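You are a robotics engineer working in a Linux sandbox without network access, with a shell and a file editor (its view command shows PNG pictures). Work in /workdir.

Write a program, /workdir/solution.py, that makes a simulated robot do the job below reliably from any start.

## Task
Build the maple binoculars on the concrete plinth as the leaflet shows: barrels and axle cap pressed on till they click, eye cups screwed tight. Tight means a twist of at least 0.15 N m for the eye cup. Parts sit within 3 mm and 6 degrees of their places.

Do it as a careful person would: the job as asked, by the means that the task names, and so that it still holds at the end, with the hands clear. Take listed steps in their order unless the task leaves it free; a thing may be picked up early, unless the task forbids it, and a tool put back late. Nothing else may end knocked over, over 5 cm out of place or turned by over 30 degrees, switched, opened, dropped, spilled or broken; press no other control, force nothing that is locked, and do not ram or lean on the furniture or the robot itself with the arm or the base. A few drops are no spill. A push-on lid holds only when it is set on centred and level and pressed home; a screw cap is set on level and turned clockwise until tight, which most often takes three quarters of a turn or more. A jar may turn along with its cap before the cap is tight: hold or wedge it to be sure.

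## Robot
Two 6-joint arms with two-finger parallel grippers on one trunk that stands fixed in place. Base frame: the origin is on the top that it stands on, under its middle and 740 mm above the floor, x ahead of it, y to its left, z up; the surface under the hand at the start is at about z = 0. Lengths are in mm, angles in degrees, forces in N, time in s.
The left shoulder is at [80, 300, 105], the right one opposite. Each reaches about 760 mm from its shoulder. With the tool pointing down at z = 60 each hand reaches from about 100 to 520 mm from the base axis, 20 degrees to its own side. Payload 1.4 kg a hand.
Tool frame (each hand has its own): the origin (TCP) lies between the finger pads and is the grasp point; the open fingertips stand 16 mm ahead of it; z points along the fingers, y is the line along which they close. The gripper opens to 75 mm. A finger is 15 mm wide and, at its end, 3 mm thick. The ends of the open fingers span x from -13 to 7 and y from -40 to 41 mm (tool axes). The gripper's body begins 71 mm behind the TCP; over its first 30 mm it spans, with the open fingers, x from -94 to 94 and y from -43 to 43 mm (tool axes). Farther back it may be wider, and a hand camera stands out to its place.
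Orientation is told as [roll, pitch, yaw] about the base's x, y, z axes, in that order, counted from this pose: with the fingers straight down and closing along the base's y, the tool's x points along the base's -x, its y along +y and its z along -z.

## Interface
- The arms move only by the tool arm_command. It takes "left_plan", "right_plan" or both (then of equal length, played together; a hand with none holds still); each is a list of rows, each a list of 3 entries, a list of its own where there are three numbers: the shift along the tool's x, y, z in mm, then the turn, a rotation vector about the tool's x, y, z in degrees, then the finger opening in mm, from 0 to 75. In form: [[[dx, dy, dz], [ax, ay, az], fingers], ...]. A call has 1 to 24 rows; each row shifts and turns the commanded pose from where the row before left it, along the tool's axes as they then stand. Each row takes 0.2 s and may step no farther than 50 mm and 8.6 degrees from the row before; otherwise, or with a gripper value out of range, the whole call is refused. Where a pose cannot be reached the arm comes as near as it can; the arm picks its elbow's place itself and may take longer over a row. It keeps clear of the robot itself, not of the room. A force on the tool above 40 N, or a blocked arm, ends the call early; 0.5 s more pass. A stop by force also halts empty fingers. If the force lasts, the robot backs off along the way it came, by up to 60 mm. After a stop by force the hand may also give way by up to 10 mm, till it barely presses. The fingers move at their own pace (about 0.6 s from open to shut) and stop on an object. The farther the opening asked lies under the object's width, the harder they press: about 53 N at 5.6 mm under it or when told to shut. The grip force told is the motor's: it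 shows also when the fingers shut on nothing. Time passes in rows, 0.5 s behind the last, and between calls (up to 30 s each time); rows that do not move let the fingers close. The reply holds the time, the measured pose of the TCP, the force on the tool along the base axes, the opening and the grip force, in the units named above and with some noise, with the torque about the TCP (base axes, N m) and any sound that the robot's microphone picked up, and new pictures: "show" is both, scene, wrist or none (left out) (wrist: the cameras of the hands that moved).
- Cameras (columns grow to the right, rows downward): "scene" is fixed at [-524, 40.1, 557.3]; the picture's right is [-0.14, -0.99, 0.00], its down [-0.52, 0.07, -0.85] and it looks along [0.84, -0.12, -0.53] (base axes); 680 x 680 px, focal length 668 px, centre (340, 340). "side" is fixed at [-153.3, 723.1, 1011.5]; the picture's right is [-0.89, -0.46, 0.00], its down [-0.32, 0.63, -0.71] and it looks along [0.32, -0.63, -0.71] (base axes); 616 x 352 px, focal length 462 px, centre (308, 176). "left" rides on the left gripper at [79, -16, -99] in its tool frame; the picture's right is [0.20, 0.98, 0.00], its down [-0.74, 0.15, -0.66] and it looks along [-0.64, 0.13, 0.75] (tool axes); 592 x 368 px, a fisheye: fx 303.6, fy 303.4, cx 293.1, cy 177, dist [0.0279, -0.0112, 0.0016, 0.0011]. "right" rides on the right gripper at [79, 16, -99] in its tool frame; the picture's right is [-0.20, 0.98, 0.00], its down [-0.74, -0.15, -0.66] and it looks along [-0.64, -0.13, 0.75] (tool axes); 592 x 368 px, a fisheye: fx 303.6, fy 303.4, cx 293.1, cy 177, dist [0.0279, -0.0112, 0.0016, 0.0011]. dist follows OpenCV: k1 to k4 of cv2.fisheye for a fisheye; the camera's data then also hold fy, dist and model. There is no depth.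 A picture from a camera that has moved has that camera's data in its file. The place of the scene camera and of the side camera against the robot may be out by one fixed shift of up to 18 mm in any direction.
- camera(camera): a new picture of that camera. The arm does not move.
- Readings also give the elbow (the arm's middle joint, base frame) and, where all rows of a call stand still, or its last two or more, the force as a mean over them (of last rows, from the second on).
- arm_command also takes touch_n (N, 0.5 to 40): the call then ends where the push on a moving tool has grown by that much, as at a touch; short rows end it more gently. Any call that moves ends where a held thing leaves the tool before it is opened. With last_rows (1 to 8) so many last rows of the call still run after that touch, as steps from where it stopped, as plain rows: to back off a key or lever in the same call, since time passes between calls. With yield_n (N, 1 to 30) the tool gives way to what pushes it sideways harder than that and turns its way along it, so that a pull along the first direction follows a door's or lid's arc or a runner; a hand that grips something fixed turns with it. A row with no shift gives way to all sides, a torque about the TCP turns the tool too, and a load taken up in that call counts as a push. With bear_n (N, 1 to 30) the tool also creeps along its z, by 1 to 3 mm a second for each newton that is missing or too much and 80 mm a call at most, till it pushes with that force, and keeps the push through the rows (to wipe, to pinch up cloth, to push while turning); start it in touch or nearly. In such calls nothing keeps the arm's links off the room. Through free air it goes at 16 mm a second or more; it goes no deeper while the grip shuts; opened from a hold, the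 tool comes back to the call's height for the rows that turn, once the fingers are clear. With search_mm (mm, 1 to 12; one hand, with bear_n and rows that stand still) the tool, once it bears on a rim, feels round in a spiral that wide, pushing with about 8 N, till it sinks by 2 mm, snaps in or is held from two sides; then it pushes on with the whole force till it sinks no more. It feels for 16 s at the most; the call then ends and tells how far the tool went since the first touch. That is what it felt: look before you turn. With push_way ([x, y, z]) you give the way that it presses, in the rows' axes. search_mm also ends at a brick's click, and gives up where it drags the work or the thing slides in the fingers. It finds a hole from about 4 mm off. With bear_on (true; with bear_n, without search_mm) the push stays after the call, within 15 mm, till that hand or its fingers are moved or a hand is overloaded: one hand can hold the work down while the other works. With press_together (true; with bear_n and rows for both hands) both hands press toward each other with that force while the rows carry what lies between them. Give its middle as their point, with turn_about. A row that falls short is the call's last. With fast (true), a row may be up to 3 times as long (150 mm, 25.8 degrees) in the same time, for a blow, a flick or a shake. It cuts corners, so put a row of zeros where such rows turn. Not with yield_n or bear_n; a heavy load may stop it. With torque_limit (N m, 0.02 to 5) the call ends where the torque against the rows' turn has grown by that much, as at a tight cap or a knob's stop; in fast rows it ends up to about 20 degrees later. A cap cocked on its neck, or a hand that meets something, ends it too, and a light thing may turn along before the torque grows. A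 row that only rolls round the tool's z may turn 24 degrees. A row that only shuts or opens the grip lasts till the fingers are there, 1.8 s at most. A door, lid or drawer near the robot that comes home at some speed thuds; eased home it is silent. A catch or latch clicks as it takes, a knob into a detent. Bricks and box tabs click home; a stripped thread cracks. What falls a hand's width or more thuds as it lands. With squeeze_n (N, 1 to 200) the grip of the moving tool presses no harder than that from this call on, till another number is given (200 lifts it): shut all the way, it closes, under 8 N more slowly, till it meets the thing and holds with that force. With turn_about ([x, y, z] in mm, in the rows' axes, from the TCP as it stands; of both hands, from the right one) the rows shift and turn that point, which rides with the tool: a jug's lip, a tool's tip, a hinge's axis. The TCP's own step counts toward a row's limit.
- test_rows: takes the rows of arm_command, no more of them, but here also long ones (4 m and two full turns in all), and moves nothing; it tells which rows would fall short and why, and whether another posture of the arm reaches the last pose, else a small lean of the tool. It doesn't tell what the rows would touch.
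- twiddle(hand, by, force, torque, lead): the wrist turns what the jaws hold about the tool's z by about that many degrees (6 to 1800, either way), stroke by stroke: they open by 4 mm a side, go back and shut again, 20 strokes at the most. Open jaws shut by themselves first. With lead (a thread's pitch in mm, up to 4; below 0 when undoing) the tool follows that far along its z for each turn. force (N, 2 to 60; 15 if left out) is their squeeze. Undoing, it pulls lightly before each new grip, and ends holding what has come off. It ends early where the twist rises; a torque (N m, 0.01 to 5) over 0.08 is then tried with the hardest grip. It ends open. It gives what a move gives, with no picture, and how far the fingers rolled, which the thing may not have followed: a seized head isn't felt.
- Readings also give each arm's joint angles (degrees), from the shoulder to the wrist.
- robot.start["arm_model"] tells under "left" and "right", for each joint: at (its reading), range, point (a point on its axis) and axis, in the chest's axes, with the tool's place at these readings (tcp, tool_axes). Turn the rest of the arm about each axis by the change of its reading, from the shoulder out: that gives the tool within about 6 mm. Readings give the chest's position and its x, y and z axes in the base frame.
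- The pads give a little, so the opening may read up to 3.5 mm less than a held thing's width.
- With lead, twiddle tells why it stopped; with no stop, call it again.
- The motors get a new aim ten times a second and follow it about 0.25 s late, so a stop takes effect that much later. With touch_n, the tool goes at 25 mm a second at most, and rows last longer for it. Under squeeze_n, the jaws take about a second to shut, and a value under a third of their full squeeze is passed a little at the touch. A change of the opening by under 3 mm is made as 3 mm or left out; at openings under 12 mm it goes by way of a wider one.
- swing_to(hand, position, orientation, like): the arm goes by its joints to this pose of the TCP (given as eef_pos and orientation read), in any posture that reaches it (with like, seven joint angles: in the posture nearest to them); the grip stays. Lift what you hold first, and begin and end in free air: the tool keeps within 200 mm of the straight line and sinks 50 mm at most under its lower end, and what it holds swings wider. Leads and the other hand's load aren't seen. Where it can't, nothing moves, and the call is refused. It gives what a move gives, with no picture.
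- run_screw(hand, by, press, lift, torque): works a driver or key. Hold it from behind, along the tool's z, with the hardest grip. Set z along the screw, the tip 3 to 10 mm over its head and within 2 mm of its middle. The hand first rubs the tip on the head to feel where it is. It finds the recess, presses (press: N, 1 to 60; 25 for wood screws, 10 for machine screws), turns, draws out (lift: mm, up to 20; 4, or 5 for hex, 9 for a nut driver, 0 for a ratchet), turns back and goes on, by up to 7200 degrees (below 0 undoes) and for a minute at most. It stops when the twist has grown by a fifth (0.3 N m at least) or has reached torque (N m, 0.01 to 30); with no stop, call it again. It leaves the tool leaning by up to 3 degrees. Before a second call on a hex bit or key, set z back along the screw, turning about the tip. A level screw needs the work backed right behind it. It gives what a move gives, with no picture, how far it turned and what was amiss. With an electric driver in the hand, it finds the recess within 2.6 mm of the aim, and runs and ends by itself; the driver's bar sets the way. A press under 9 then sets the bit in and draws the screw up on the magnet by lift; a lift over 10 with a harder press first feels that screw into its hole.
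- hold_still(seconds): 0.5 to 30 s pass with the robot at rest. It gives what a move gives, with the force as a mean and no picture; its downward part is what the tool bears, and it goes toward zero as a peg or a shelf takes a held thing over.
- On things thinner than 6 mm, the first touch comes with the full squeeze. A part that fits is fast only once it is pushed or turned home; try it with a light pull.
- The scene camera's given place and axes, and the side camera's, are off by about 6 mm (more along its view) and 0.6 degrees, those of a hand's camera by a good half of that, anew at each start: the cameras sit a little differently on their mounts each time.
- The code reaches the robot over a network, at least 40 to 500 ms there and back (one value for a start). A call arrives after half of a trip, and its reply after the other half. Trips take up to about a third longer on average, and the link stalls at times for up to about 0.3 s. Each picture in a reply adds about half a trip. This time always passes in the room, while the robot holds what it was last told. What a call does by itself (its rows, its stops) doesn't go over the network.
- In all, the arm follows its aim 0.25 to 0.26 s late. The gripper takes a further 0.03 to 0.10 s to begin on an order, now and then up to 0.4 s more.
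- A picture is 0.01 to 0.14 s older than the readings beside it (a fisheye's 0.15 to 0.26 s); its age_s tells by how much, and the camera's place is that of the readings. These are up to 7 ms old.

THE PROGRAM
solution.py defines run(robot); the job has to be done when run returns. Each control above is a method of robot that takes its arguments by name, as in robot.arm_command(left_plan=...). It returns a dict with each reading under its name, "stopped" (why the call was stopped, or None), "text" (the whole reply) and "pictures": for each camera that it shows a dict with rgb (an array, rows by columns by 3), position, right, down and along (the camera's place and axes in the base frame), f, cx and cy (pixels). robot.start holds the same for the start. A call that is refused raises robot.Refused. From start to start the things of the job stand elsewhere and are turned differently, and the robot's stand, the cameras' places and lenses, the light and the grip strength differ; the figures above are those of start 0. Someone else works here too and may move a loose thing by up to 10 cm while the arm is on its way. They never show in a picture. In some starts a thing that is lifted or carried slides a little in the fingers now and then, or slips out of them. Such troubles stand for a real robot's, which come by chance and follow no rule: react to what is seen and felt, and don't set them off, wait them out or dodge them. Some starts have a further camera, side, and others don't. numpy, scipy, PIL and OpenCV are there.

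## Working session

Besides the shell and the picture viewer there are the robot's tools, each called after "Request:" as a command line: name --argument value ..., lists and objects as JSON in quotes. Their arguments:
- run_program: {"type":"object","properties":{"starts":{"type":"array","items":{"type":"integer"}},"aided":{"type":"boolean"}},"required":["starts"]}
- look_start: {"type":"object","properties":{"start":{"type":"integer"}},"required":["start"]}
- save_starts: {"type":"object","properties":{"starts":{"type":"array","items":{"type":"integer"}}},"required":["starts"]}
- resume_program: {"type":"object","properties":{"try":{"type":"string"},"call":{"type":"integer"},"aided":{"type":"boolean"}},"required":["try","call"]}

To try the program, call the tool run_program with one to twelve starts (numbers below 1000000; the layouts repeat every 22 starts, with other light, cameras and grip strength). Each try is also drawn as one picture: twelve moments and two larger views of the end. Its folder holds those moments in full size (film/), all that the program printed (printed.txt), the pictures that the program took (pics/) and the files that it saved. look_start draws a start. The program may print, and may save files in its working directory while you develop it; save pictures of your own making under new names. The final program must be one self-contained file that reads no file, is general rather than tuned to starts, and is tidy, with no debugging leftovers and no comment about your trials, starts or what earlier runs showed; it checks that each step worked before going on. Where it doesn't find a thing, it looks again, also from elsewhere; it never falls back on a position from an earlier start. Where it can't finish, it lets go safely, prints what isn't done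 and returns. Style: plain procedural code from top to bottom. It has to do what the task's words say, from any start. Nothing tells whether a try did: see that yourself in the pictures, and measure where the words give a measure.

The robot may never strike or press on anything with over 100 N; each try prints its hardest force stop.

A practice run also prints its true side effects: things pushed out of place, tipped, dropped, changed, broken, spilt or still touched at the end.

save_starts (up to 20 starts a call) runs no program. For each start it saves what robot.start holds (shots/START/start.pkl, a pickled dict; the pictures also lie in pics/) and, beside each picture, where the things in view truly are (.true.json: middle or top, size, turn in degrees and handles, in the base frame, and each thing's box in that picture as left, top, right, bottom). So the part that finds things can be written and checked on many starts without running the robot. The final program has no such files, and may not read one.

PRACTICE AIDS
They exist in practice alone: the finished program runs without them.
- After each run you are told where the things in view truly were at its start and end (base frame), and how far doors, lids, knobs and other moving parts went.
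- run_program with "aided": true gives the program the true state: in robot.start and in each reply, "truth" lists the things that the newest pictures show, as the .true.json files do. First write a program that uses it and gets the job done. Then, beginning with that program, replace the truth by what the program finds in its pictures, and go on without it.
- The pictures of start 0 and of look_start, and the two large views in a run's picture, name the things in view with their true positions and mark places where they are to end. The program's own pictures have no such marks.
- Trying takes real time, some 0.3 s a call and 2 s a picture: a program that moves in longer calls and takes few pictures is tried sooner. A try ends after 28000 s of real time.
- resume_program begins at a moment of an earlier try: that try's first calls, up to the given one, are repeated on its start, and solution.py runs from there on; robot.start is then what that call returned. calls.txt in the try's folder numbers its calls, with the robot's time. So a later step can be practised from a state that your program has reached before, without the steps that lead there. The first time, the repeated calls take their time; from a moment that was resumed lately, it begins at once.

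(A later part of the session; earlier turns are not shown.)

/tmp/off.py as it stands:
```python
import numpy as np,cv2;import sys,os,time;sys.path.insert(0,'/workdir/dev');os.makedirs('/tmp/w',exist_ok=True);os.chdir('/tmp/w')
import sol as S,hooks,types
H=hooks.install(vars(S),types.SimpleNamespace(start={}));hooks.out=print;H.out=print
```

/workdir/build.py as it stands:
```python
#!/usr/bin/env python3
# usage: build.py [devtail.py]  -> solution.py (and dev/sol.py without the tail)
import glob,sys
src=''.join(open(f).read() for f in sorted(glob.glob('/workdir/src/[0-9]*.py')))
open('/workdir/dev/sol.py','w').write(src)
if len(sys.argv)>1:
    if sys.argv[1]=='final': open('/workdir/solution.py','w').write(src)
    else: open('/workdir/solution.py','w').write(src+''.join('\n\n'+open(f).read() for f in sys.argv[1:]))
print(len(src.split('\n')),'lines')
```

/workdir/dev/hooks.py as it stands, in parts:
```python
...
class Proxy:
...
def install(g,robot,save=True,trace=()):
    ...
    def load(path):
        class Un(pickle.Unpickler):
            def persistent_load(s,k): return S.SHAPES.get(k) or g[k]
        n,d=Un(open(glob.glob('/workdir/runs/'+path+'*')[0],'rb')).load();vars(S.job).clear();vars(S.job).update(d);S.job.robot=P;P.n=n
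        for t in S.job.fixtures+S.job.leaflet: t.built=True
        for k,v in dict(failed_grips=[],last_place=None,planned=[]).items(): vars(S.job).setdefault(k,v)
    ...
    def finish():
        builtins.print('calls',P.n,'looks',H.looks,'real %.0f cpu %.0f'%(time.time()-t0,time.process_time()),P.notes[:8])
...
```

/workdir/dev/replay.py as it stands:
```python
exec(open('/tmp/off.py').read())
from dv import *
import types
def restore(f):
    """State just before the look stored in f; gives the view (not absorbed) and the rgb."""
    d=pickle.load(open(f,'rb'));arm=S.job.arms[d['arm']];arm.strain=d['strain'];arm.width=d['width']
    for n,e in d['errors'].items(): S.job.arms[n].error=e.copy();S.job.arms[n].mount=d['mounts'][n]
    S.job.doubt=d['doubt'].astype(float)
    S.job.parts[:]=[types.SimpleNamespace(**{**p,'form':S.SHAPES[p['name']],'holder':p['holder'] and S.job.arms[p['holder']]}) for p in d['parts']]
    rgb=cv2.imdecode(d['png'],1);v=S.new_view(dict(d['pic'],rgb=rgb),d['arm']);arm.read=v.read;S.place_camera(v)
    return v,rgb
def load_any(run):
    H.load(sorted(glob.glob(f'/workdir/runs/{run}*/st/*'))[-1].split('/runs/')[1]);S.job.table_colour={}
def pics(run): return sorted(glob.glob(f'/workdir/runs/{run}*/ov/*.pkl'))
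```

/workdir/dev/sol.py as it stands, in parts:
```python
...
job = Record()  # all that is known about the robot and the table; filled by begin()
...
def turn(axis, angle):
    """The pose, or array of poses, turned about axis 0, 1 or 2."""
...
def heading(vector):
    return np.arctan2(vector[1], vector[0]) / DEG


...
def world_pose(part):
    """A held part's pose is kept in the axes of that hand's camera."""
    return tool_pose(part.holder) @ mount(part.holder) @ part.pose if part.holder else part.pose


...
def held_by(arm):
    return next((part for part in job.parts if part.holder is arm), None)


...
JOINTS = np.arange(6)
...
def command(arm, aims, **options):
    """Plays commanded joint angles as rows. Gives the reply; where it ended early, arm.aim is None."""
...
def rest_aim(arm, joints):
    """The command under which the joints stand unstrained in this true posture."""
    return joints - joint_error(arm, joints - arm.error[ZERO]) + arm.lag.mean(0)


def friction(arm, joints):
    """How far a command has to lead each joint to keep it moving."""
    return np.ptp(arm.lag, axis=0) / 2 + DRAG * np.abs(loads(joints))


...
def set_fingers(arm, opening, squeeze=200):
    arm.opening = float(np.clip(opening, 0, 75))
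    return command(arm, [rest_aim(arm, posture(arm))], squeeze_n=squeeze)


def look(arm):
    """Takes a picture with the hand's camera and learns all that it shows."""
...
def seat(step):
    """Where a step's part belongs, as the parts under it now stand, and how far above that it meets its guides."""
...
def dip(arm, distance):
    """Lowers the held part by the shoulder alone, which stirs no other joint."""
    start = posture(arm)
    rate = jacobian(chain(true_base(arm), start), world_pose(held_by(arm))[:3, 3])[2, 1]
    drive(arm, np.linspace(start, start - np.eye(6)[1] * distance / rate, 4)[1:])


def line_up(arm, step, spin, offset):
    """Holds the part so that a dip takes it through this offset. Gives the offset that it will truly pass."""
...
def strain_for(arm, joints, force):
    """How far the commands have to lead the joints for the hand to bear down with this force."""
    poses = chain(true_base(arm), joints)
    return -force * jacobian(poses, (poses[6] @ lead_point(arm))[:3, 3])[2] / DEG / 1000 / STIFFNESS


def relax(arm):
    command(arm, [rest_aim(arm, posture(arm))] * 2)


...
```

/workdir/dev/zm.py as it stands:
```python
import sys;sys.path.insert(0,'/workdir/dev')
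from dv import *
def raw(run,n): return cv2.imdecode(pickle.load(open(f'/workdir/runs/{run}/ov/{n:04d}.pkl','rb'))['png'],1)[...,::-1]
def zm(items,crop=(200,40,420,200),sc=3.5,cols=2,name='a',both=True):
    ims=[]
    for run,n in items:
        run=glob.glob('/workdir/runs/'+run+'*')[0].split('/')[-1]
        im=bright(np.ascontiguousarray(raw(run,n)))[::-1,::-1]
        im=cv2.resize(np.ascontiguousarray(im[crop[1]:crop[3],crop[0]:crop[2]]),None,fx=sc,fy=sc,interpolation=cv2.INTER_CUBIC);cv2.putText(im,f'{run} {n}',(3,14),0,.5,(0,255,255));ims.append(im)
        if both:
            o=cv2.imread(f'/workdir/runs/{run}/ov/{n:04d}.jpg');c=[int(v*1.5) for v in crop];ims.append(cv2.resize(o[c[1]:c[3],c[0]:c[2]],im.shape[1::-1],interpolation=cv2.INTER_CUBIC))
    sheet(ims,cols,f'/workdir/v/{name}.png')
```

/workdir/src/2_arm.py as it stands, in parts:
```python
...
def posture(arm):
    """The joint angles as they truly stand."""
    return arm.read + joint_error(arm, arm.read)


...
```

Request:
run_program --starts '[9,3,1,5]'

```text
start 9: the program ran to its end; ended at 450 s after 281 calls; force stops 0; side effects: none; picture: runs/025_start9/film.png
truly, at the start (base frame, mm): concrete plinth middle [298.0, -125.0, 16.0], turned -88.0 degrees; axle bridge middle [416.0, -18.0, 37.0], turned 83.0 degrees; eyepiece yoke middle [416.0, -178.0, 6.0], turned -88.0 degrees; lens hood middle [131.0, -14.0, 17.0], turned 30.0 degrees; objective lens middle [283.0, 53.0, 8.0], turned -167.0 degrees; prism housing middle [436.0, 231.0, 39.0], turned 166.0 degrees; lens hood middle [138.0, -139.0, 17.0], turned -56.0 degrees; objective lens middle [186.0, -282.0, 8.0], turned -150.0 degrees; prism housing middle [267.0, -284.0, 39.0], turned 95.0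 degrees; long eyepiece middle [217.0, 204.0, 13.0], turned 43.0 degrees; short eyepiece middle [460.0, -460.0, 7.0], turned 70.0 degrees; dioptre ring middle [498.0, -352.0, 6.0], turned -89.0 degrees; focus ring middle [459.0, 114.0, 7.0], turned -157.0 degrees; maple barrel middle [342.0, 319.0, 24.0], turned -69.0 degrees; eye cup middle [252.0, 120.0, 9.0], turned -127.0 degrees; maple barrel middle [380.0, -340.0, 24.0], turned -153.0 degrees
truly, at the end (base frame, mm): concrete plinth middle [298.0, -125.0, 16.0], turned -88.0 degrees; axle bridge middle [416.0, -18.0, 37.0], turned 83.0 degrees; eyepiece yoke middle [416.0, -178.0, 6.0], turned -88.0 degrees; lens hood middle [301.0, -177.0, 39.0], turned 56.0 degrees; objective lens middle [283.0, 53.0, 8.0], turned -167.0 degrees; prism housing middle [436.0, 231.0, 39.0], turned 166.0 degrees; lens hood middle [298.0, -73.0, 39.0], turned -23.0 degrees; objective lens middle [186.0, -282.0, 8.0], turned -150.0 degrees; prism housing middle [267.0, -284.0, 39.0], turned 95.0 degrees; long eyepiece middle [217.0, 204.0, 13.0], turned 43.0 degrees; short eyepiece middle [460.0, -460.0, 7.0], turned 70.0 degrees; dioptre ring middle [498.0, -352.0, 6.0], turned -89.0 degrees; focus ring middle [459.0, 114.0, 7.0], turned -157.0 degrees; maple barrel middle [165.0, 77.0, 38.0], turned 129.0 degrees; eye cup middle [252.0, 120.0, 9.0], turned -127.0 degrees; maple barrel middle [171.0, -622.0, 38.0], turned -171.0 degrees
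77 Trying again: the lens hood is not where it was.
239 Trying again: the lens is not where it was.
248 Trying again: the lens is not where it was.
255 Trying again: the lens is not where it was.
262 Trying again: the lens is not where it was.
269 Trying again: the lens is not where it was.
274 Trying again: the lens is not where it was.
281 Trying again: the lens is not where it was.
281 Stopping: too many tries have failed.
calls 281 looks 97 real 358 cpu 30 []

start 3: the program ran to its end; ended at 855 s after 593 calls; force stops 0; side effects: none; picture: runs/025_start3/film.png
truly, at the start (base frame, mm): concrete plinth middle [358.0, -205.0, 16.0], turned 122.0 degrees; axle bridge middle [426.0, -83.0, 37.0], turned 161.0 degrees; eyepiece yoke middle [623.0, -346.0, 6.0], turned 51.0 degrees; lens hood middle [271.0, -36.0, 17.0], turned -114.0 degrees; objective lens middle [123.0, 66.0, 8.0], turned -177.0 degrees; prism housing middle [176.0, -117.0, 39.0], turned -170.0 degrees; lens hood middle [222.0, -290.0, 17.0], turned -151.0 degrees; objective lens middle [404.0, -378.0, 8.0], turned 74.0 degrees; prism housing middle [725.0, -298.0, 39.0], turned 38.0 degrees; long eyepiece middle [231.0, 83.0, 13.0], turned 25.0 degrees; short eyepiece middle [600.0, -249.0, 7.0], turned -68.0 degrees; dioptre ring middle [509.0, -286.0, 6.0], turned 28.0 degrees; focus ring middle [160.0, 195.0, 7.0], turned 38.0 degrees; maple barrel middle [349.0, 139.0, 24.0], turned -145.0 degrees; eye cup middle [354.0, 15.0, 9.0], turned 113.0 degrees; maple barrel middle [512.0, -517.0, 24.0], turned -168.0 degrees
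truly, at the end (base frame, mm): concrete plinth middle [358.0, -205.0, 16.0], turned 122.0 degrees; axle bridge middle [426.0, -83.0, 37.0], turned 161.0 degrees; eyepiece yoke middle [509.0, -427.0, 6.0], turned 59.0 degrees; lens hood middle [385.0, -249.0, 39.0], turned -116.0 degrees; objective lens middle [123.0, 66.0, 8.0], turned -177.0 degrees; prism housing middle [176.0, -117.0, 39.0], turned -170.0 degrees; lens hood middle [329.0, -162.0, 39.0], turned -71.0 degrees; objective lens middle [404.0, -378.0, 8.0], turned 74.0 degrees; prism housing middle [725.0, -298.0, 39.0], turned 38.0 degrees; long eyepiece middle [231.0, 83.0, 13.0], turned 25.0 degrees; short eyepiece middle [600.0, -249.0, 7.0], turned -68.0 degrees; dioptre ring middle [509.0, -286.0, 6.0], turned 28.0 degrees; focus ring middle [160.0, 195.0, 7.0], turned 38.0 degrees; maple barrel middle [268.0, -507.0, 38.0], turned -148.0 degrees; eye cup middle [354.0, 15.0, 9.0], turned 113.0 degrees; maple barrel middle [370.0, -578.0, 38.0], turned -142.0 degrees
315 Trying again: the lens hood does not go on.
407 Trying again: the lens is not where it was.
416 Trying again: the lens is not where it was.
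441 Trying again: the lens is not where it was.
492 Trying again: not found: lens.
535 Trying again: the lens is not where it was.
586 Trying again: not found: lens.
593 Trying again: the lens is not where it was.
593 Stopping: too many tries have failed.
calls 593 looks 225 real 782 cpu 56 []

start 1: the program ran to its end; ended at 3309 s after 2057 calls; force stops 0; side effects: bn barrel1 is still touched; picture: runs/025_start1/film.png
truly, at the start (base frame, mm): concrete plinth middle [375.0, -214.0, 16.0], turned -47.0 degrees; axle bridge middle [146.0, -5.0, 37.0], turned -45.0 degrees; eyepiece yoke middle [267.0, -102.0, 6.0], turned 16.0 degrees; lens hood middle [182.0, -181.0, 17.0], turned 85.0 degrees; objective lens middle [239.0, -315.0, 8.0], turned -160.0 degrees; prism housing middle [196.0, 150.0, 39.0], turned 116.0 degrees; lens hood middle [356.0, -362.0, 17.0], turned -100.0 degrees; objective lens middle [656.0, -438.0, 8.0], turned 179.0 degrees; prism housing middle [432.0, -437.0, 39.0], turned -148.0 degrees; long eyepiece middle [180.0, 43.0, 13.0], turned -77.0 degrees; short eyepiece middle [620.0, -323.0, 7.0], turned 87.0 degrees; dioptre ring middle [477.0, -199.0, 6.0], turned 118.0 degrees; focus ring middle [69.0, -152.0, 7.0], turned 12.0 degrees; maple barrel middle [271.0, 74.0, 24.0], turned 138.0 degrees; eye cup middle [329.0, 0.0, 9.0], turned -151.0 degrees; maple barrel middle [508.0, -294.0, 24.0], turned -128.0 degrees
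truly, at the end (base frame, mm): concrete plinth middle [375.0, -214.0, 16.0], turned -47.0 degrees; axle bridge middle [146.0, -5.0, 37.0], turned -45.0 degrees; eyepiece yoke middle [267.0, -102.0, 6.0], turned 16.0 degrees; lens hood middle [411.0, -250.0, 39.0], turned 117.0 degrees; objective lens middle [341.0, -176.0, 56.0], turned -71.0 degrees; prism housing middle [196.0, 150.0, 39.0], turned 116.0 degrees; lens hood middle [341.0, -175.0, 39.0], turned -68.0 degrees; objective lens middle [412.0, -250.0, 56.0], turned -110.0 degrees; prism housing middle [432.0, -437.0, 39.0], turned -148.0 degrees; long eyepiece middle [180.0, 43.0, 13.0], turned -77.0 degrees; short eyepiece middle [620.0, -323.0, 7.0], turned 87.0 degrees; dioptre ring middle [477.0, -199.0, 6.0], turned 118.0 degrees; focus ring middle [69.0, -152.0, 7.0], turned 12.0 degrees; maple barrel middle [295.0, 107.0, 38.0], turned 104.0 degrees; eye cup middle [329.0, 0.0, 9.0], turned -151.0 degrees; maple barrel middle [343.0, -178.0, 100.0], turned -93.0 degrees
143 Trying again: the lens is not where it was.
150 Trying again: the lens is not where it was.
186 Trying again: the lens is not where it was.
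519 Trying again: the barrel does not go on.
712 Trying again: the barrel does not go on.
1000 Trying again: the barrel does not go on.
1250 Trying again: the barrel does not go on.
1464 Trying again: the barrel does not go on.
1758 Trying again: the barrel does not go on.
2057 Trying again: the barrel does not go on.
2057 Stopping: too many tries have failed.
calls 2057 looks 669 real 4232 cpu 117 []

start 5: the program ran to its end; ended at 202 s after 95 calls; force stops 0; side effects: none; picture: runs/025_start5/film.png
truly, at the start (base frame, mm): concrete plinth middle [359.0, -176.0, 16.0], turned -121.0 degrees; axle bridge middle [446.0, -51.0, 37.0], turned 128.0 degrees; eyepiece yoke middle [461.0, -230.0, 6.0], turned 55.0 degrees; lens hood middle [323.0, 192.0, 17.0], turned -96.0 degrees; objective lens middle [226.0, 29.0, 8.0], turned 18.0 degrees; prism housing middle [131.0, 80.0, 39.0], turned 70.0 degrees; lens hood middle [396.0, -549.0, 17.0], turned 10.0 degrees; objective lens middle [493.0, -432.0, 8.0], turned -20.0 degrees; prism housing middle [574.0, -237.0, 39.0], turned 32.0 degrees; long eyepiece middle [322.0, 41.0, 13.0], turned 84.0 degrees; short eyepiece middle [625.0, -411.0, 7.0], turned 65.0 degrees; dioptre ring middle [507.0, -330.0, 6.0], turned 138.0 degrees; focus ring middle [244.0, -307.0, 7.0], turned -56.0 degrees; maple barrel middle [260.0, -88.0, 24.0], turned 110.0 degrees; eye cup middle [124.0, -135.0, 9.0], turned 175.0 degrees; maple barrel middle [344.0, -380.0, 24.0], turned -61.0 degrees
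truly, at the end (base frame, mm): concrete plinth middle [359.0, -176.0, 16.0], turned -121.0 degrees; axle bridge middle [446.0, -51.0, 37.0], turned 128.0 degrees; eyepiece yoke middle [461.0, -230.0, 6.0], turned 55.0 degrees; lens hood middle [323.0, 192.0, 17.0], turned -96.0 degrees; objective lens middle [226.0, 29.0, 8.0], turned 18.0 degrees; prism housing middle [131.0, 80.0, 39.0], turned 70.0 degrees; lens hood middle [396.0, -549.0, 17.0], turned 10.0 degrees; objective lens middle [493.0, -432.0, 8.0], turned -20.0 degrees; prism housing middle [574.0, -237.0, 39.0], turned 32.0 degrees; long eyepiece middle [322.0, 41.0, 13.0], turned 84.0 degrees; short eyepiece middle [625.0, -411.0, 7.0], turned 65.0 degrees; dioptre ring middle [507.0, -330.0, 6.0], turned 138.0 degrees; focus ring middle [244.0, -307.0, 7.0], turned -56.0 degrees; maple barrel middle [293.0, -497.0, 38.0], turned -149.0 degrees; eye cup middle [124.0, -135.0, 9.0], turned 175.0 degrees; maple barrel middle [378.0, -378.0, 38.0], turned -146.0 degrees
89 Trying again: the axle cap is out of reach.
90 Trying again: the axle cap is out of reach.
91 Trying again: the axle cap is out of reach.
92 Trying again: the axle cap is out of reach.
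93 Trying again: the axle cap is out of reach.
94 Trying again: the axle cap is out of reach.
95 Trying again: the axle cap is out of reach.
95 Stopping: too many tries have failed.
calls 95 looks 31 real 147 cpu 20 []
```

```bash
cd /workdir/runs; grep -v '^    [0-9]' 025_start1/log.txt | awk -F'[][]' '$2>=296 && $2<=400' | grep -v 'settle\|HELD' | cut -c1-200 | head -70
```

```text
[298]   look r 18  bar4:74 hou5:93
[299]  pick -> width 14.7 in hand off plan [ 1.28  0.54  0.68 -0.3  -0.06 -0.07]
[299]  put_on barrel
[307]   engage barrel
[314]    line_up -> PECK want [-0.04 -0.05] got [-0.02  0.05] yaw 0.00 0.00
[315]    dip -> al/ac [-0.06  0.53] over-top -0.3 over-seat 7.7 tilt [ 0.77 -0.06] yaw 0.0 F [1.1, 0.9, 0.5] w 14.7
[316]    dip -> al/ac [-0.59  0.32] over-top -0.8 over-seat 7.2 tilt [ 0.86 -0.02] yaw 0.0 F [1.0, 0.4, 1.3] w 14.7
[317]    dip -> al/ac [0.34 0.62] over-top 5.7 over-seat 13.7 tilt [-0.36 -0.35] yaw 0.0 F [3.0, -0.1, 0.5] w 14.7
[339]    line_up -> PECK want [ 0.74 -0.12] got [ 0.7  -0.09] yaw 0.00 0.00
[340]    dip -> al/ac [ 0.65 -0.92] over-top 0.1 over-seat 8.1 tilt [0.75 0.15] yaw 0.0 F [0.8, 0.5, 2.0] w 14.7
[341]    dip -> al/ac [ 1.38 -0.42] over-top 5.5 over-seat 13.5 tilt [-0.28 -0.11] yaw 0.0 F [1.9, 1.2, 0.6] w 14.7
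[351]    line_up -> PECK want [-0.52 -0.09] got [-0.67 -0.12] yaw 0.00 0.00
[352]    dip -> al/ac [-0.46 -1.12] over-top -0.6 over-seat 7.4 tilt [0.76 0.23] yaw 0.0 F [1.6, 0.1, 1.5] w 14.7
[353]    dip -> al/ac [-0.6  -0.88] over-top -1.1 over-seat 6.9 tilt [0.86 0.25] yaw 0.0 F [1.0, 0.1, 1.7] w 14.7
[354]    dip -> al/ac [ 0.29 -1.12] over-top 3.9 over-seat 11.9 tilt [-0.14 -0.08] yaw 0.0 F [1.4, 0.5, 0.3] w 14.7
[361]    line_up -> PECK want [0.62 0.44] got [0.38 0.32] yaw 0.00 0.00
[362]    dip -> al/ac [ 0.18 -0.92] over-top -0.4 over-seat 7.6 tilt [0.76 0.24] yaw 0.0 F [0.2, 1.1, 1.9] w 14.7
[363]    dip -> al/ac [ 0.24 -1.37] over-top -0.9 over-seat 7.1 tilt [0.85 0.25] yaw 0.0 F [-0.2, 0.3, 1.4] w 14.7
[364]    dip -> al/ac [ 1.14 -0.93] over-top 5.1 over-seat 13.1 tilt [-0.37 -0.06] yaw 0.0 F [2.7, 1.3, 1.2] w 14.7
[377]    line_up -> PECK want [ 0.37 -0.59] got [-0.02 -0.6 ] yaw 0.00 0.00
[378]    dip -> al/ac [-0.55 -0.57] over-top -0.5 over-seat 7.5 tilt [0.76 0.35] yaw 0.0 F [1.2, 0.6, 1.4] w 14.7
[379]    dip -> al/ac [-0.58 -0.28] over-top -0.4 over-seat 7.6 tilt [0.77 0.23] yaw 0.0 F [0.8, 1.1, 0.6] w 14.7
[380]    dip -> al/ac [-0.06  0.37] over-top 3.4 over-seat 11.4 tilt [-0.02 -0.06] yaw 0.0 F [2.2, 0.5, 0.6] w 14.7
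[386]    line_up -> PECK want [ 1.01 -0.46] got [ 0.97 -0.29] yaw 0.00 0.00
[387]    dip -> al/ac [0.21 0.72] over-top -0.3 over-seat 7.7 tilt [0.77 0.11] yaw 0.0 F [0.6, 1.2, 0.4] w 14.7
[388]    dip -> al/ac [0.15 1.15] over-top -0.3 over-seat 7.7 tilt [0.76 0.13] yaw 0.0 F [0.8, 1.4, 2.1] w 14.7
[389]    dip -> al/ac [0.56 1.12] over-top 5.7 over-seat 13.7 tilt [-0.37 -0.16] yaw 0.0 F [3.6, 1.3, 2.1] w 14.7
[396]    line_up -> PECK want [0.86 0.62] got [0.6  0.45] yaw 0.00 0.00
[397]    dip -> al/ac [ 0.68 -0.01] over-top -0.1 over-seat 7.9 tilt [0.82 0.04] yaw 0.0 F [-0.2, 0.3, 1.0] w 14.7
[398]    dip -> al/ac [0.11 0.02] over-top -0.6 over-seat 7.4 tilt [0.91 0.07] yaw 0.0 F [-0.5, 1.3, 1.2] w 14.7
[399]    dip -> al/ac [1.62 0.37] over-top 6.0 over-seat 14.0 tilt [-0.42 -0.26] yaw 0.0 F [3.0, 1.7, 1.1] w 14.7
```

```bash
cd /workdir; ls runs/025_start1/st | head -40 | tr '\n' ' '; ls runs/025_start1/ov | grep jpg | awk -F. '$1>295 && $1<330' | tr '\n' ' '; python3 -c "
import sys;sys.path.insert(0,'dev')
from zm import *
zm([('025_start1',308),('025_start1',314)],crop=(150,60,450,300),sc=2.2)"
```

```text
0041_move_nearer.pkl 0041_pick.pkl 0061_move_nearer.pkl 0061_pick.pkl 0085_carry_out.pkl 0085_pick.pkl 0095_put_on.pkl 0101_engage.pkl 0115_carry_out.pkl 0115_pick.pkl 0124_put_on.pkl 0131_engage.pkl 0139_carry_out.pkl 0139_pick.pkl 0146_carry_out.pkl 0146_pick.pkl 0182_carry_out.pkl 0182_pick.pkl 0189_carry_out.pkl 0189_pick.pkl 0200_put_on.pkl 0206_engage.pkl 0224_carry_out.pkl 0224_pick.pkl 0238_put_on.pkl 0245_engage.pkl 0288_carry_out.pkl 0288_pick.pkl 0299_put_on.pkl 0307_engage.pkl 0521_set_aside.pkl 0530_carry_out.pkl 0530_pick.pkl 0542_put_on.pkl 0549_engage.pkl 0714_set_aside.pkl 0723_carry_out.pkl 0723_pick.pkl 0735_put_on.pkl 0743_engage.pkl 0298.jpg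 0302.jpg 0304.jpg 0308.jpg 0311.jpg 0314.jpg 0318.jpg 0321.jpg 0324.jpg 0327.jpg 
```

View /workdir/v/a.png

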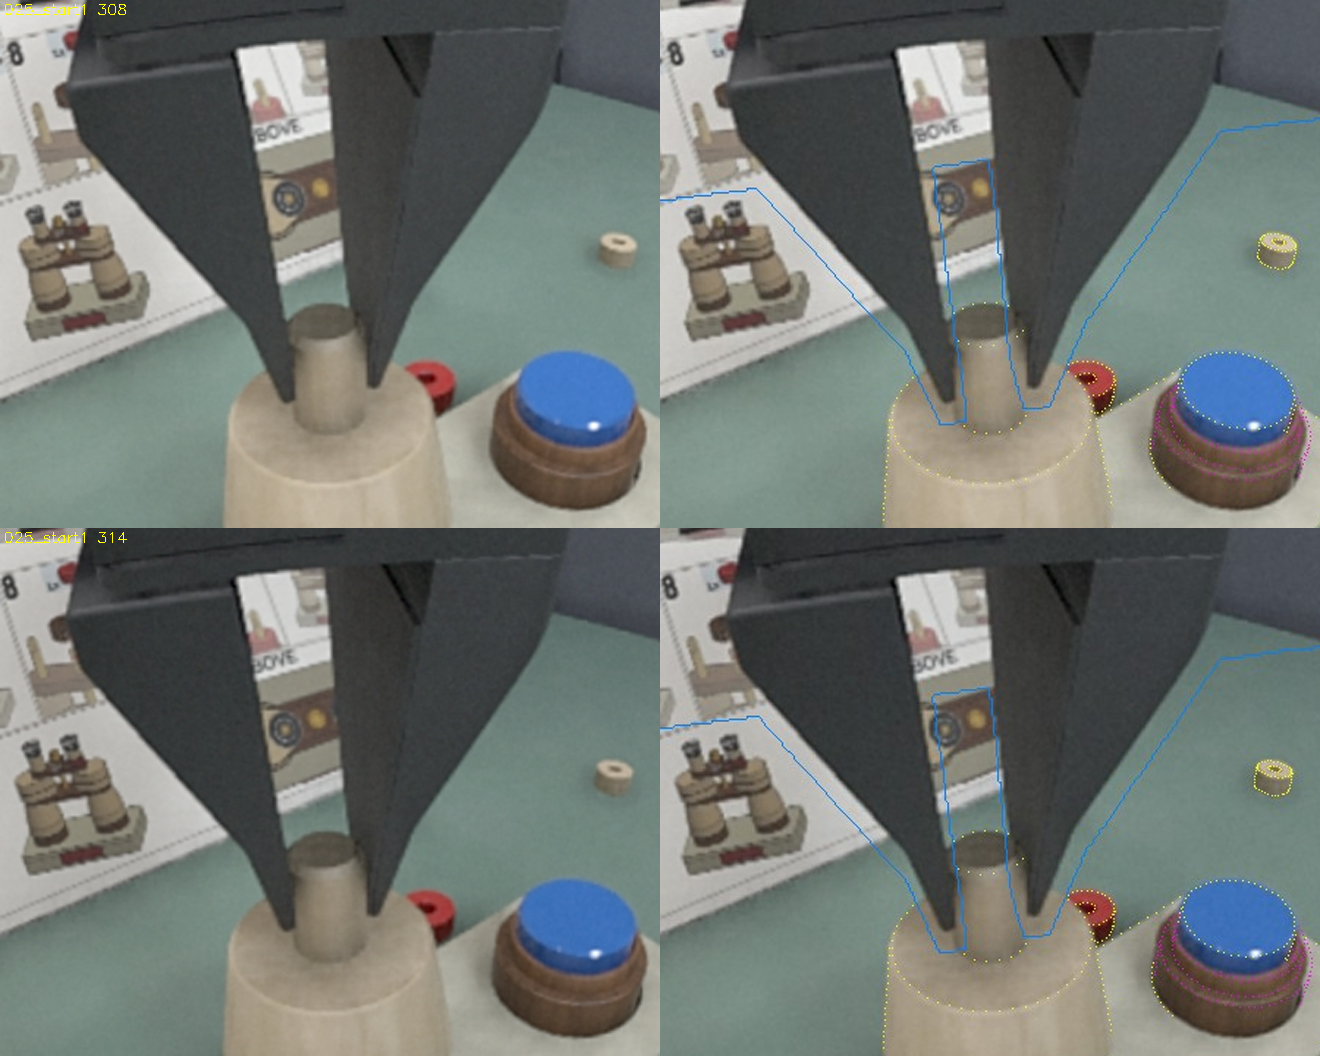

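```bash
cd /workdir; cat > /tmp/c.py <<'E'
exec(open('/workdir/dev/replay.py').read())
run='025_start1'
last=None
for f in pics(run):
    d=pickle.load(open(f,'rb'))
    if not 95<d['call']<330: continue
    ps=d['parts'];pl=[p for p in ps if p['name']=='plinth'][0]
    t=' | '.join('%s%d %s'%(p['name'][-4:],p['number'],(S.inv(pl['pose'])@p['pose'])[:3,3].round(1)) for p in ps if p['built'])
    if t!=last and d['call'] in(115,118,139,142,189,202,224,230,240,250,288,302,304,308,318): print(d['call'],pl['pose'][:3,3].round(1),'%.1f'%S.heading(pl['pose'][:,0]),t)
    last=t
E
python3 /tmp/c.py; python3 -c "
import sys;sys.path.insert(0,'dev')
from zm import *
zm([('025_start1',302),('025_start1',304)],crop=(150,150,480,368),sc=2)"; grep -v '^    [0-9]' runs/025_start1/log.txt | awk -F'[][]' '$2>=95 && $2<=310' | grep  'PECK\|dip\|PLACED\|slide' | cut -c1-110
```

```text
115 [ 372.7 -221.8   -0.1] -49.1 hood3 [-52.    0.   22.3]
139 [ 372.8 -220.8   -0.2] -49.3 hood3 [-51.2  -1.   22.7] | hood11 [52.   0.  22.3]
224 [ 373.2 -220.8   -0.2] -49.5 hood3 [-51.5  -0.7  22.5] | hood11 [51.6 -0.9 22.1] | lens9 [-51.5  -0.9  47.5]
288 [ 372.6 -221.    -0.1] -49.9 hood3 [-51.2  -0.4  22.4] | lens10 [51.9 -0.8 47.1] | hood11 [51.9 -0.6 22.1] | lens9 [-51.1  -0.   48.3]
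302 [ 372.6 -221.    -0.1] -50.0 hood3 [-51.2  -0.4  22.4] | lens10 [51.7 -0.8 49.1] | hood11 [51.9 -0.6 22.1] | lens9 [-51.1  -0.1  48.3]
304 [ 372.4 -221.3   -0.1] -50.2 hood3 [-51.2  -0.4  22.4] | lens10 [51.3  0.9 48.4] | hood11 [51.9 -0.6 22.1] | lens9 [-51.1  -0.1  48.3]
308 [ 372.3 -221.4   -0.1] -50.2 hood3 [-51.2  -0.4  22.4] | lens10 [51.3  1.1 48.4] | hood11 [51.9 -0.6 22.1] | lens9 [-51.1  -0.   48.3]
318 [ 372.3 -221.5   -0.1] -50.2 hood3 [-51.3  -0.3  22.4] | lens10 [51.2  1.3 48.4] | hood11 [51.9 -0.6 22.1] | lens9 [-51.2  -0.   48.3]
[110]    line_up -> PECK want [-0.16 -0.02] got [-0.27 -0.18] yaw 0.00 0.00
[111]    dip -> al/ac [-1.86 -0.71] over-top -4.5 over-seat 5.2 tilt [ 1.17 -0.06] yaw 0.0 F [0.5, 0.8, -0.7] 
[112]   slide_home -> al/ac [-1.2 -1.2] over-top -9.7 over-seat -0.0 tilt [ 0.18 -0.02] yaw 0.0 F [1.5, 0.5, 1
[115] carry_out -> PLACED lens hood [ 0.64 -1.    0.43  0.  ] slant 0.3
[134]    line_up -> PECK want [ 0.04 -0.04] got [ 0.02 -0.14] yaw 0.00 0.00
[135]    dip -> al/ac [-1.33 -1.01] over-top -5.8 over-seat 3.9 tilt [ 1.38 -0.16] yaw 0.0 F [0.7, 0.4, 0.2] w
[136]   slide_home -> al/ac [-2.24 -0.46] over-top -9.7 over-seat -0.0 tilt [ 0.43 -0.08] yaw 0.0 F [-0.9, 0.1
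[139] carry_out -> PLACED lens hood [-0.38 -1.36  0.33  0.  ] slant 0.2
[210]    line_up -> PECK want [ 0.05 -0.02] got [-0.05 -0.04] yaw 0.00 0.00
[211]    dip -> al/ac [-0.44  0.75] over-top 2.1 over-seat 10.1 tilt [ 0.27 -0.46] yaw 0.0 F [-1.6, -0.5, 2.4]
[212]    dip -> al/ac [0.59 0.75] over-top 5.3 over-seat 13.3 tilt [-0.43 -0.66] yaw 0.0 F [0.4, -0.5, -1.0] w
[219]    line_up -> PECK want [-1.15 -0.01] got [-1.27  0.06] yaw 0.00 0.00
[220]    dip -> al/ac [-1.75  0.68] over-top -3.5 over-seat 4.5 tilt [ 1.16 -0.23] yaw 0.0 F [0.5, -1.2, 1.0] 
[221]   slide_home -> al/ac [-2.04  0.83] over-top -4.6 over-seat 3.4 tilt [-0.41 -0.02] yaw 0.0 F [-0.1, -0.5
[224] carry_out -> PLACED lens [-0.3  -0.21  2.24  0.  ] slant 1.1
[249]    line_up -> PECK want [-0.2  -0.03] got [-0.23 -0.22] yaw 0.00 0.00
[250]    dip -> al/ac [ 0.46 -0.37] over-top 1.3 over-seat 9.3 tilt [-0.07  0.06] yaw 0.0 F [-4.7, 0.9, 0.5] w
[251]    dip -> al/ac [ 1.2  -0.03] over-top 3.8 over-seat 11.8 tilt [-0.28  0.43] yaw 0.0 F [-0.4, -0.7, -1.2
[258]    line_up -> PECK want [-1.19  0.05] got [-1.11 -0.24] yaw 0.00 0.00
[259]    dip -> al/ac [ 0.94 -0.36] over-top 2.7 over-seat 10.7 tilt [ 0.22 -0.98] yaw 0.0 F [-5.0, 0.5, 0.1] 
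[260]    dip -> al/ac [ 0.37 -1.72] over-top 4.1 over-seat 12.1 tilt [ 0.05 -0.71] yaw 0.0 F [1.2, 0.4, -1.2] 
[266]    line_up -> PECK want [-1.67  0.21] got [-1.52  0.26] yaw 0.00 0.00
[267]    dip -> al/ac [ 0.34 -1.07] over-top 2.0 over-seat 10.0 tilt [ 0.06 -0.97] yaw 0.0 F [-3.3, 0.8, 1.1] 
[268]    dip -> al/ac [ 0.09 -2.  ] over-top 3.4 over-seat 11.4 tilt [-0.07 -0.68] yaw 0.0 F [1.9, 0.7, -0.8] 
[277]    line_up -> PECK want [-2.43  0.34] got [-2.29  0.21] yaw 0.00 0.00
[278]    dip -> al/ac [-0.13 -0.58] over-top 2.0 over-seat 10.0 tilt [-0.14  0.59] yaw 0.0 F [-3.0, 1.9, 0.2] 
[279]    dip -> al/ac [-0.16 -0.36] over-top 2.0 over-seat 10.0 tilt [-0.07  0.55] yaw 0.0 F [0.6, 1.4, -2.5] 
[283]    line_up -> PECK want [-2.88  0.65] got [-2.98  0.46] yaw 0.00 0.00
[284]    dip -> al/ac [-2.64  1.86] over-top -4.3 over-seat 3.7 tilt [ 1.45 -1.94] yaw 0.0 F [-3.7, 2.1, -1.7]
[285]   slide_home -> al/ac [-2.73  0.19] over-top -4.7 over-seat 3.3 tilt [ 0.03 -0.39] yaw 0.0 F [-0.3, -0.3
[288] carry_out -> PLACED lens [-0.19 -0.09  1.96  0.  ] slant 1.7
```

View /workdir/v/a.png

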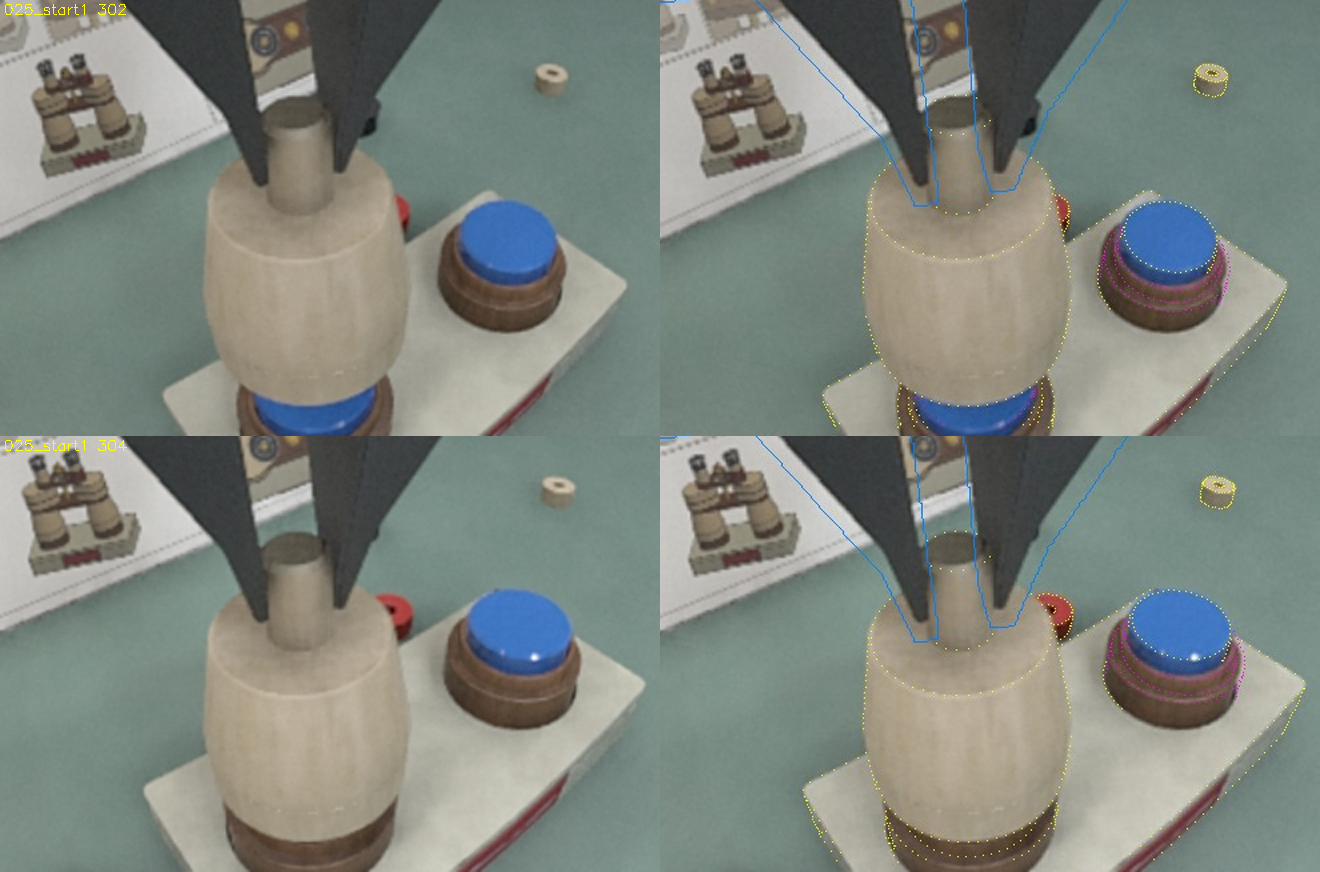

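```bash
cd /workdir; cat > dev/t3.py <<'E'
def run(robot):
    import sys,time;sys.path.insert(0,'/workdir/dev');import hooks
    H=hooks.install(globals(),robot);H.load('025_start1/st/0307_engage');arm=job.arms['right'];step=job.steps[4];H.step=step
    part=held_by(arm);spin=turn(2,heading((inv(seat(step)[0])@world_pose(part))[:,0]))
    try:
        line_up(arm,step,spin,np.array([-0.3,0,8,0]))
        dip(arm,8);look(arm);H.say(H.rel(arm))
        joints=posture(arm);rest=rest_aim(arm,joints)+friction(arm,joints)*(JOINTS==1)
        for f in (3,6,10,14,18,22,26,30):
            r=command(arm,[rest+strain_for(arm,joints,f)]*3);H.say(f,H.rel(arm),[k for k in r if not k.startswith(('left','right'))])
            if f in(14,30): look(arm);H.say(H.rel(arm))
        relax(arm);look(arm);H.say(H.rel(arm))
        set_fingers(arm,30);look(arm)
    except Exception: hooks.out(hooks.traceback.format_exc())
    H.finish()
E
./build.py dev/t3.py
```

```text
2216 lines
```

Request:
resume_program --try "025_start1" --call 307

```text
start 1: the program ran to its end; ended at 686 s after 29 calls; force stops 0; side effects: none; picture: runs/026_start1/film.png
truly, at the start (base frame, mm): concrete plinth middle [375.0, -214.0, 16.0], turned -47.0 degrees; axle bridge middle [146.0, -5.0, 37.0], turned -45.0 degrees; eyepiece yoke middle [267.0, -102.0, 6.0], turned 16.0 degrees; lens hood middle [182.0, -181.0, 17.0], turned 85.0 degrees; objective lens middle [239.0, -315.0, 8.0], turned -160.0 degrees; prism housing middle [196.0, 150.0, 39.0], turned 116.0 degrees; lens hood middle [356.0, -362.0, 17.0], turned -100.0 degrees; objective lens middle [656.0, -438.0, 8.0], turned 179.0 degrees; prism housing middle [432.0, -437.0, 39.0], turned -148.0 degrees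; long eyepiece middle [180.0, 43.0, 13.0], turned -77.0 degrees; short eyepiece middle [620.0, -323.0, 7.0], turned 87.0 degrees; dioptre ring middle [477.0, -199.0, 6.0], turned 118.0 degrees; focus ring middle [69.0, -152.0, 7.0], turned 12.0 degrees; maple barrel middle [271.0, 74.0, 24.0], turned 138.0 degrees; eye cup middle [329.0, 0.0, 9.0], turned -151.0 degrees; maple barrel middle [508.0, -294.0, 24.0], turned -128.0 degrees
truly, at the end (base frame, mm): concrete plinth middle [375.0, -214.0, 16.0], turned -47.0 degrees; axle bridge middle [146.0, -5.0, 37.0], turned -45.0 degrees; eyepiece yoke middle [267.0, -102.0, 6.0], turned 16.0 degrees; lens hood middle [411.0, -250.0, 39.0], turned 117.0 degrees; prism housing middle [196.0, 150.0, 39.0], turned 116.0 degrees; lens hood middle [341.0, -175.0, 39.0], turned -70.0 degrees; objective lens middle [412.0, -250.0, 56.0], turned -110.0 degrees; prism housing middle [432.0, -437.0, 39.0], turned -148.0 degrees; long eyepiece middle [180.0, 43.0, 13.0], turned -77.0 degrees; short eyepiece middle [620.0, -323.0, 7.0], turned 87.0 degrees; dioptre ring middle [477.0, -199.0, 6.0], turned 118.0 degrees; focus ring middle [69.0, -152.0, 7.0], turned 12.0 degrees; maple barrel middle [295.0, 107.0, 38.0], turned 104.0 degrees; eye cup middle [329.0, 0.0, 9.0], turned -151.0 degrees; maple barrel middle [341.0, -175.0, 86.0], turned -83.0 degrees; eye cup middle [567.0, -179.0, 9.0], turned -147.0 degrees
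calls 336 looks 10 real 53 cpu 3 []
```

```bash
cd /workdir; cut -c1-260 runs/026*/log.txt
```

```text
[308]  look r 18 HELD 78% step [ 0.02  0.08  0.04 -0.06  0.08  0.03] pli0:82 hoo3:67 bar4:78 len10:78
[310]  settle 2 steps [ 0.24  1.72 -0.4   0.33 -0.53 -0.07] -> [ 0.7   0.17 -0.43 -0.02 -0.61  0.92] 2.5
[311]  look r 18 HELD 75% step [ 0.03  0.08 -0.   -0.06  0.06  0.03] pli0:80 hoo3:77 bar4:76 len10:78
[313]  settle 2 steps [ 0.6   0.18 -0.52  0.03 -0.59  0.99] -> [ 0.61  0.18 -0.51  0.03 -0.59  0.99] 2.3
[314]  look r 18 HELD 74% step [ 0.01  0.08 -0.01 -0.06  0.02  0.03] pli0:83 hoo3:69 bar4:75 len10:82
[316]  settle 2 steps [ 0.22  0.02 -0.91 -0.02 -0.52  0.97] -> [ 0.36  0.08  0.17  0.06 -0.71  0.97] 1.1
[317]  look r 18 HELD 73% step [ 0.02  0.06 -0.03 -0.01  0.02  0.01] pli0:80 hoo3:77 bar4:73 len10:79
[319]  settle 2 steps [ 0.58  0.09  0.22  0.04 -0.67  0.96] -> [ 0.01 -0.02 -0.33  0.04 -0.56  0.86] 0.3
[320]  look r 18 HELD 77% step [ 0.03  0.06 -0.1  -0.01  0.03  0.01] pli0:79 hoo3:72 bar4:78 len10:79
[320] line_up -> PECK want [-0.17  0.25] got [-0.18  0.26] yaw 0.00 0.00
[321] dip -> al/ac [-0.35  1.02] over-top 0.3 over-seat 8.3 tilt [0.73 0.03] yaw 0.0 F [0.4, -1.0, 0.5] w 14.7
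[322] look r 18 HELD 78% step [ 0.02  0.03  0.04  0.07  0.1  -0.02] pli0:79 hoo3:71 bar4:78 len10:80
[322] al/ac [-0.34  0.5 ] over-top -0.2 over-seat 7.8 tilt [0.77 0.07] yaw 0.0 F [0.4, -1.0, 0.5] w 14.7
[323] 3 al/ac [-0.37 -0.52] over-top -0.9 over-seat 7.1 tilt [0.87 0.09] yaw 0.0 F [0.8, 0.2, 3.0] w 14.7 ['stopped', 'text', 'clock', 'chest position', 'chest axes', 'pictures']
[324] 6 al/ac [-0.45  0.17] over-top -2.2 over-seat 5.8 tilt [1.08 0.17] yaw 0.0 F [-0.8, -1.4, 4.0] w 14.7 ['stopped', 'text', 'clock', 'chest position', 'chest axes', 'pictures']
[325] 10 al/ac [0.51 0.39] over-top -2.3 over-seat 5.7 tilt [0.96 0.14] yaw 0.0 F [1.8, 0.3, 7.2] w 14.7 ['stopped', 'text', 'clock', 'chest position', 'chest axes', 'pictures']
[326] 14 al/ac [0.35 0.3 ] over-top -3.0 over-seat 5.0 tilt [1.04 0.17] yaw 0.0 F [1.3, -0.3, 11.9] w 14.7 ['stopped', 'text', 'clock', 'chest position', 'chest axes', 'pictures']
[327] look r 18 HELD 76% step [ 0.01  0.02  0.05  0.08  0.09 -0.02] pli0:78 hoo3:67 bar4:77 len10:78
[327] al/ac [-0.62  0.54] over-top -2.9 over-seat 5.1 tilt [1.17 0.2 ] yaw 0.0 F [1.3, -0.3, 11.9] w 14.7
[328] 18 al/ac [-1.05  1.12] over-top -4.6 over-seat 3.4 tilt [1.35 0.27] yaw 0.0 F [1.4, 0.1, 15.0] w 14.7 ['stopped', 'text', 'clock', 'chest position', 'chest axes', 'pictures']
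   !! #329  heard: snap
[329] 22 al/ac [-1.8  -0.04] over-top -7.8 over-seat 0.2 tilt [1.82 0.43] yaw 0.0 F [0.6, -0.3, 18.7] w 14.7 ['stopped', 'text', 'clock', 'chest position', 'chest axes', 'heard', 'pictures']
[330] 26 al/ac [-3.65 -0.61] over-top -9.0 over-seat -1.0 tilt [2.21 0.54] yaw 0.0 F [0.1, -0.4, 20.6] w 14.7 ['stopped', 'text', 'clock', 'chest position', 'chest axes', 'pictures']
[331] 30 al/ac [-5.42 -0.45] over-top -11.8 over-seat -3.8 tilt [2.78 0.73] yaw 0.0 F [2.5, -0.8, 23.0] w 14.7 ['stopped', 'text', 'clock', 'chest position', 'chest axes', 'pictures']
[332] look r 18 HELD 75% step [-1.18  0.3   0.39 -0.13 -0.85  0.06] SLID pli0:72 hoo3:84 bar4:76 len10:81
[332] al/ac [-0.21  0.61] over-top -8.8 over-seat -0.8 tilt [1.07 0.22] yaw 0.0 F [2.5, -0.8, 23.0] w 14.7
[334] look r 18 HELD 73% step [-0.22  0.04  0.12 -0.   -0.11  0.01] pli0:84 hoo3:78 bar4:73 len10:83
[334] al/ac [-0.72  0.5 ] over-top -8.1 over-seat -0.1 tilt [0.95 0.07] yaw 0.0 F [1.1, 0.7, 1.8] w 14.7
[336] look r 18 HELD 74% step [-0.17 -0.13  0.45  0.03 -0.05  0.01] pli0:81 hoo3:80 bar4:74 len10:79
```

```bash
cd /workdir; python3 - <<'E'
import sys;sys.path.insert(0,'dev')
from zm import *
zm([('025_start9',239),('025_start3',407),('025_start1',143)],crop=(190,110,400,260),sc=2.6)
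E
grep -v '^    [0-9]' runs/025_start9/log.txt | awk -F'[][]' '($2>=232 && $2<=250)||($2>=70&&$2<=78)' | cut -c1-150
```

```text
[73]  look l 18  pli0:82 bar4:71
[73] move_nearer -> [166.8   85.76   0.02] slant 0.0
[73] carry_out === 0 lens hood cpu 13 real 117
[73]  pick left lens hood9 at [133.  -5.] slant 0 w 56 cost 5.5 tilt 17 q [-75.   8. 119.  38.   5.  14.] -> [300. -66.  22.] slant 0 q [-56.  33.  80
[75]   look l 18  pli0:83 bar4:92
[77]   look l 17  pli0:82 bar4:61
[77] PRINT Trying again: the lens hood is not where it was.
[78] search ['lens hood']
[232]     look r 18 HELD 58% step [ 0.65  0.2  -0.67 -0.2   0.55  0.04] pli0:64 hoo12:55 hoo9:59
[232]    line_up -> PECK want [-0.09  0.02] got [-0.29  0.01] yaw 0.00 0.00
[233]    dip -> al/ac [-0.99  0.71] over-top -4.5 over-seat 5.2 tilt [ 2.1  -0.34] yaw 0.0 F [-2.1, -1.8, -1.3] w 54.1
[233]   engage -> al/ac [-0.99  0.71] over-top -4.5 over-seat 5.2 tilt [ 2.1  -0.34] yaw 0.0 F [-2.1, -1.8, -1.3] w 54.1
[234]   slide_home -> al/ac [-0.54  0.25] over-top -9.5 over-seat 0.2 tilt [ 0.44 -0.12] yaw 0.0 F [0.9, 0.0, 2.6] w 54.1
[237]   look r 18  pli0:77 hoo12:58 hoo9:58
[237] carry_out -> PLACED lens hood [ 0.35 -0.43  0.4   0.  ] slant 0.2
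[237] carry_out === 2 lens cpu 25 real 305
[237]  pick right lens5 at [292.  57.] slant 0 w 41 cost 5.6 tilt 17 q [56. 29. 92. 43. -1. -4.] -> [302. -69.  50.] slant 0 q [ 42.   8. 108.  48.  -
[239]   look r 18  pli0:100 hoo12:64
[239] PRINT Trying again: the lens is not where it was.
[240] search ['lens']
[242]  look r 17  pli0:100
[244]  look r 18  pli0:93 hoo12:66
[244] carry_out === 2 lens cpu 26 real 314
[244]  pick right lens5 at [291.  57.] slant 0 w 41 cost 5.6 tilt 17 q [56. 29. 91. 43. -2. -4.] -> [302. -69.  50.] slant 0 q [ 42.   8. 108.  48.   
[246]   look r 18  pli0:100 hoo12:62
[248]   look r 18  pli0:100 bar4:87 cup8:63 hoo12:56
[248] PRINT Trying again: the lens is not where it was.
[249] search ['lens']
```

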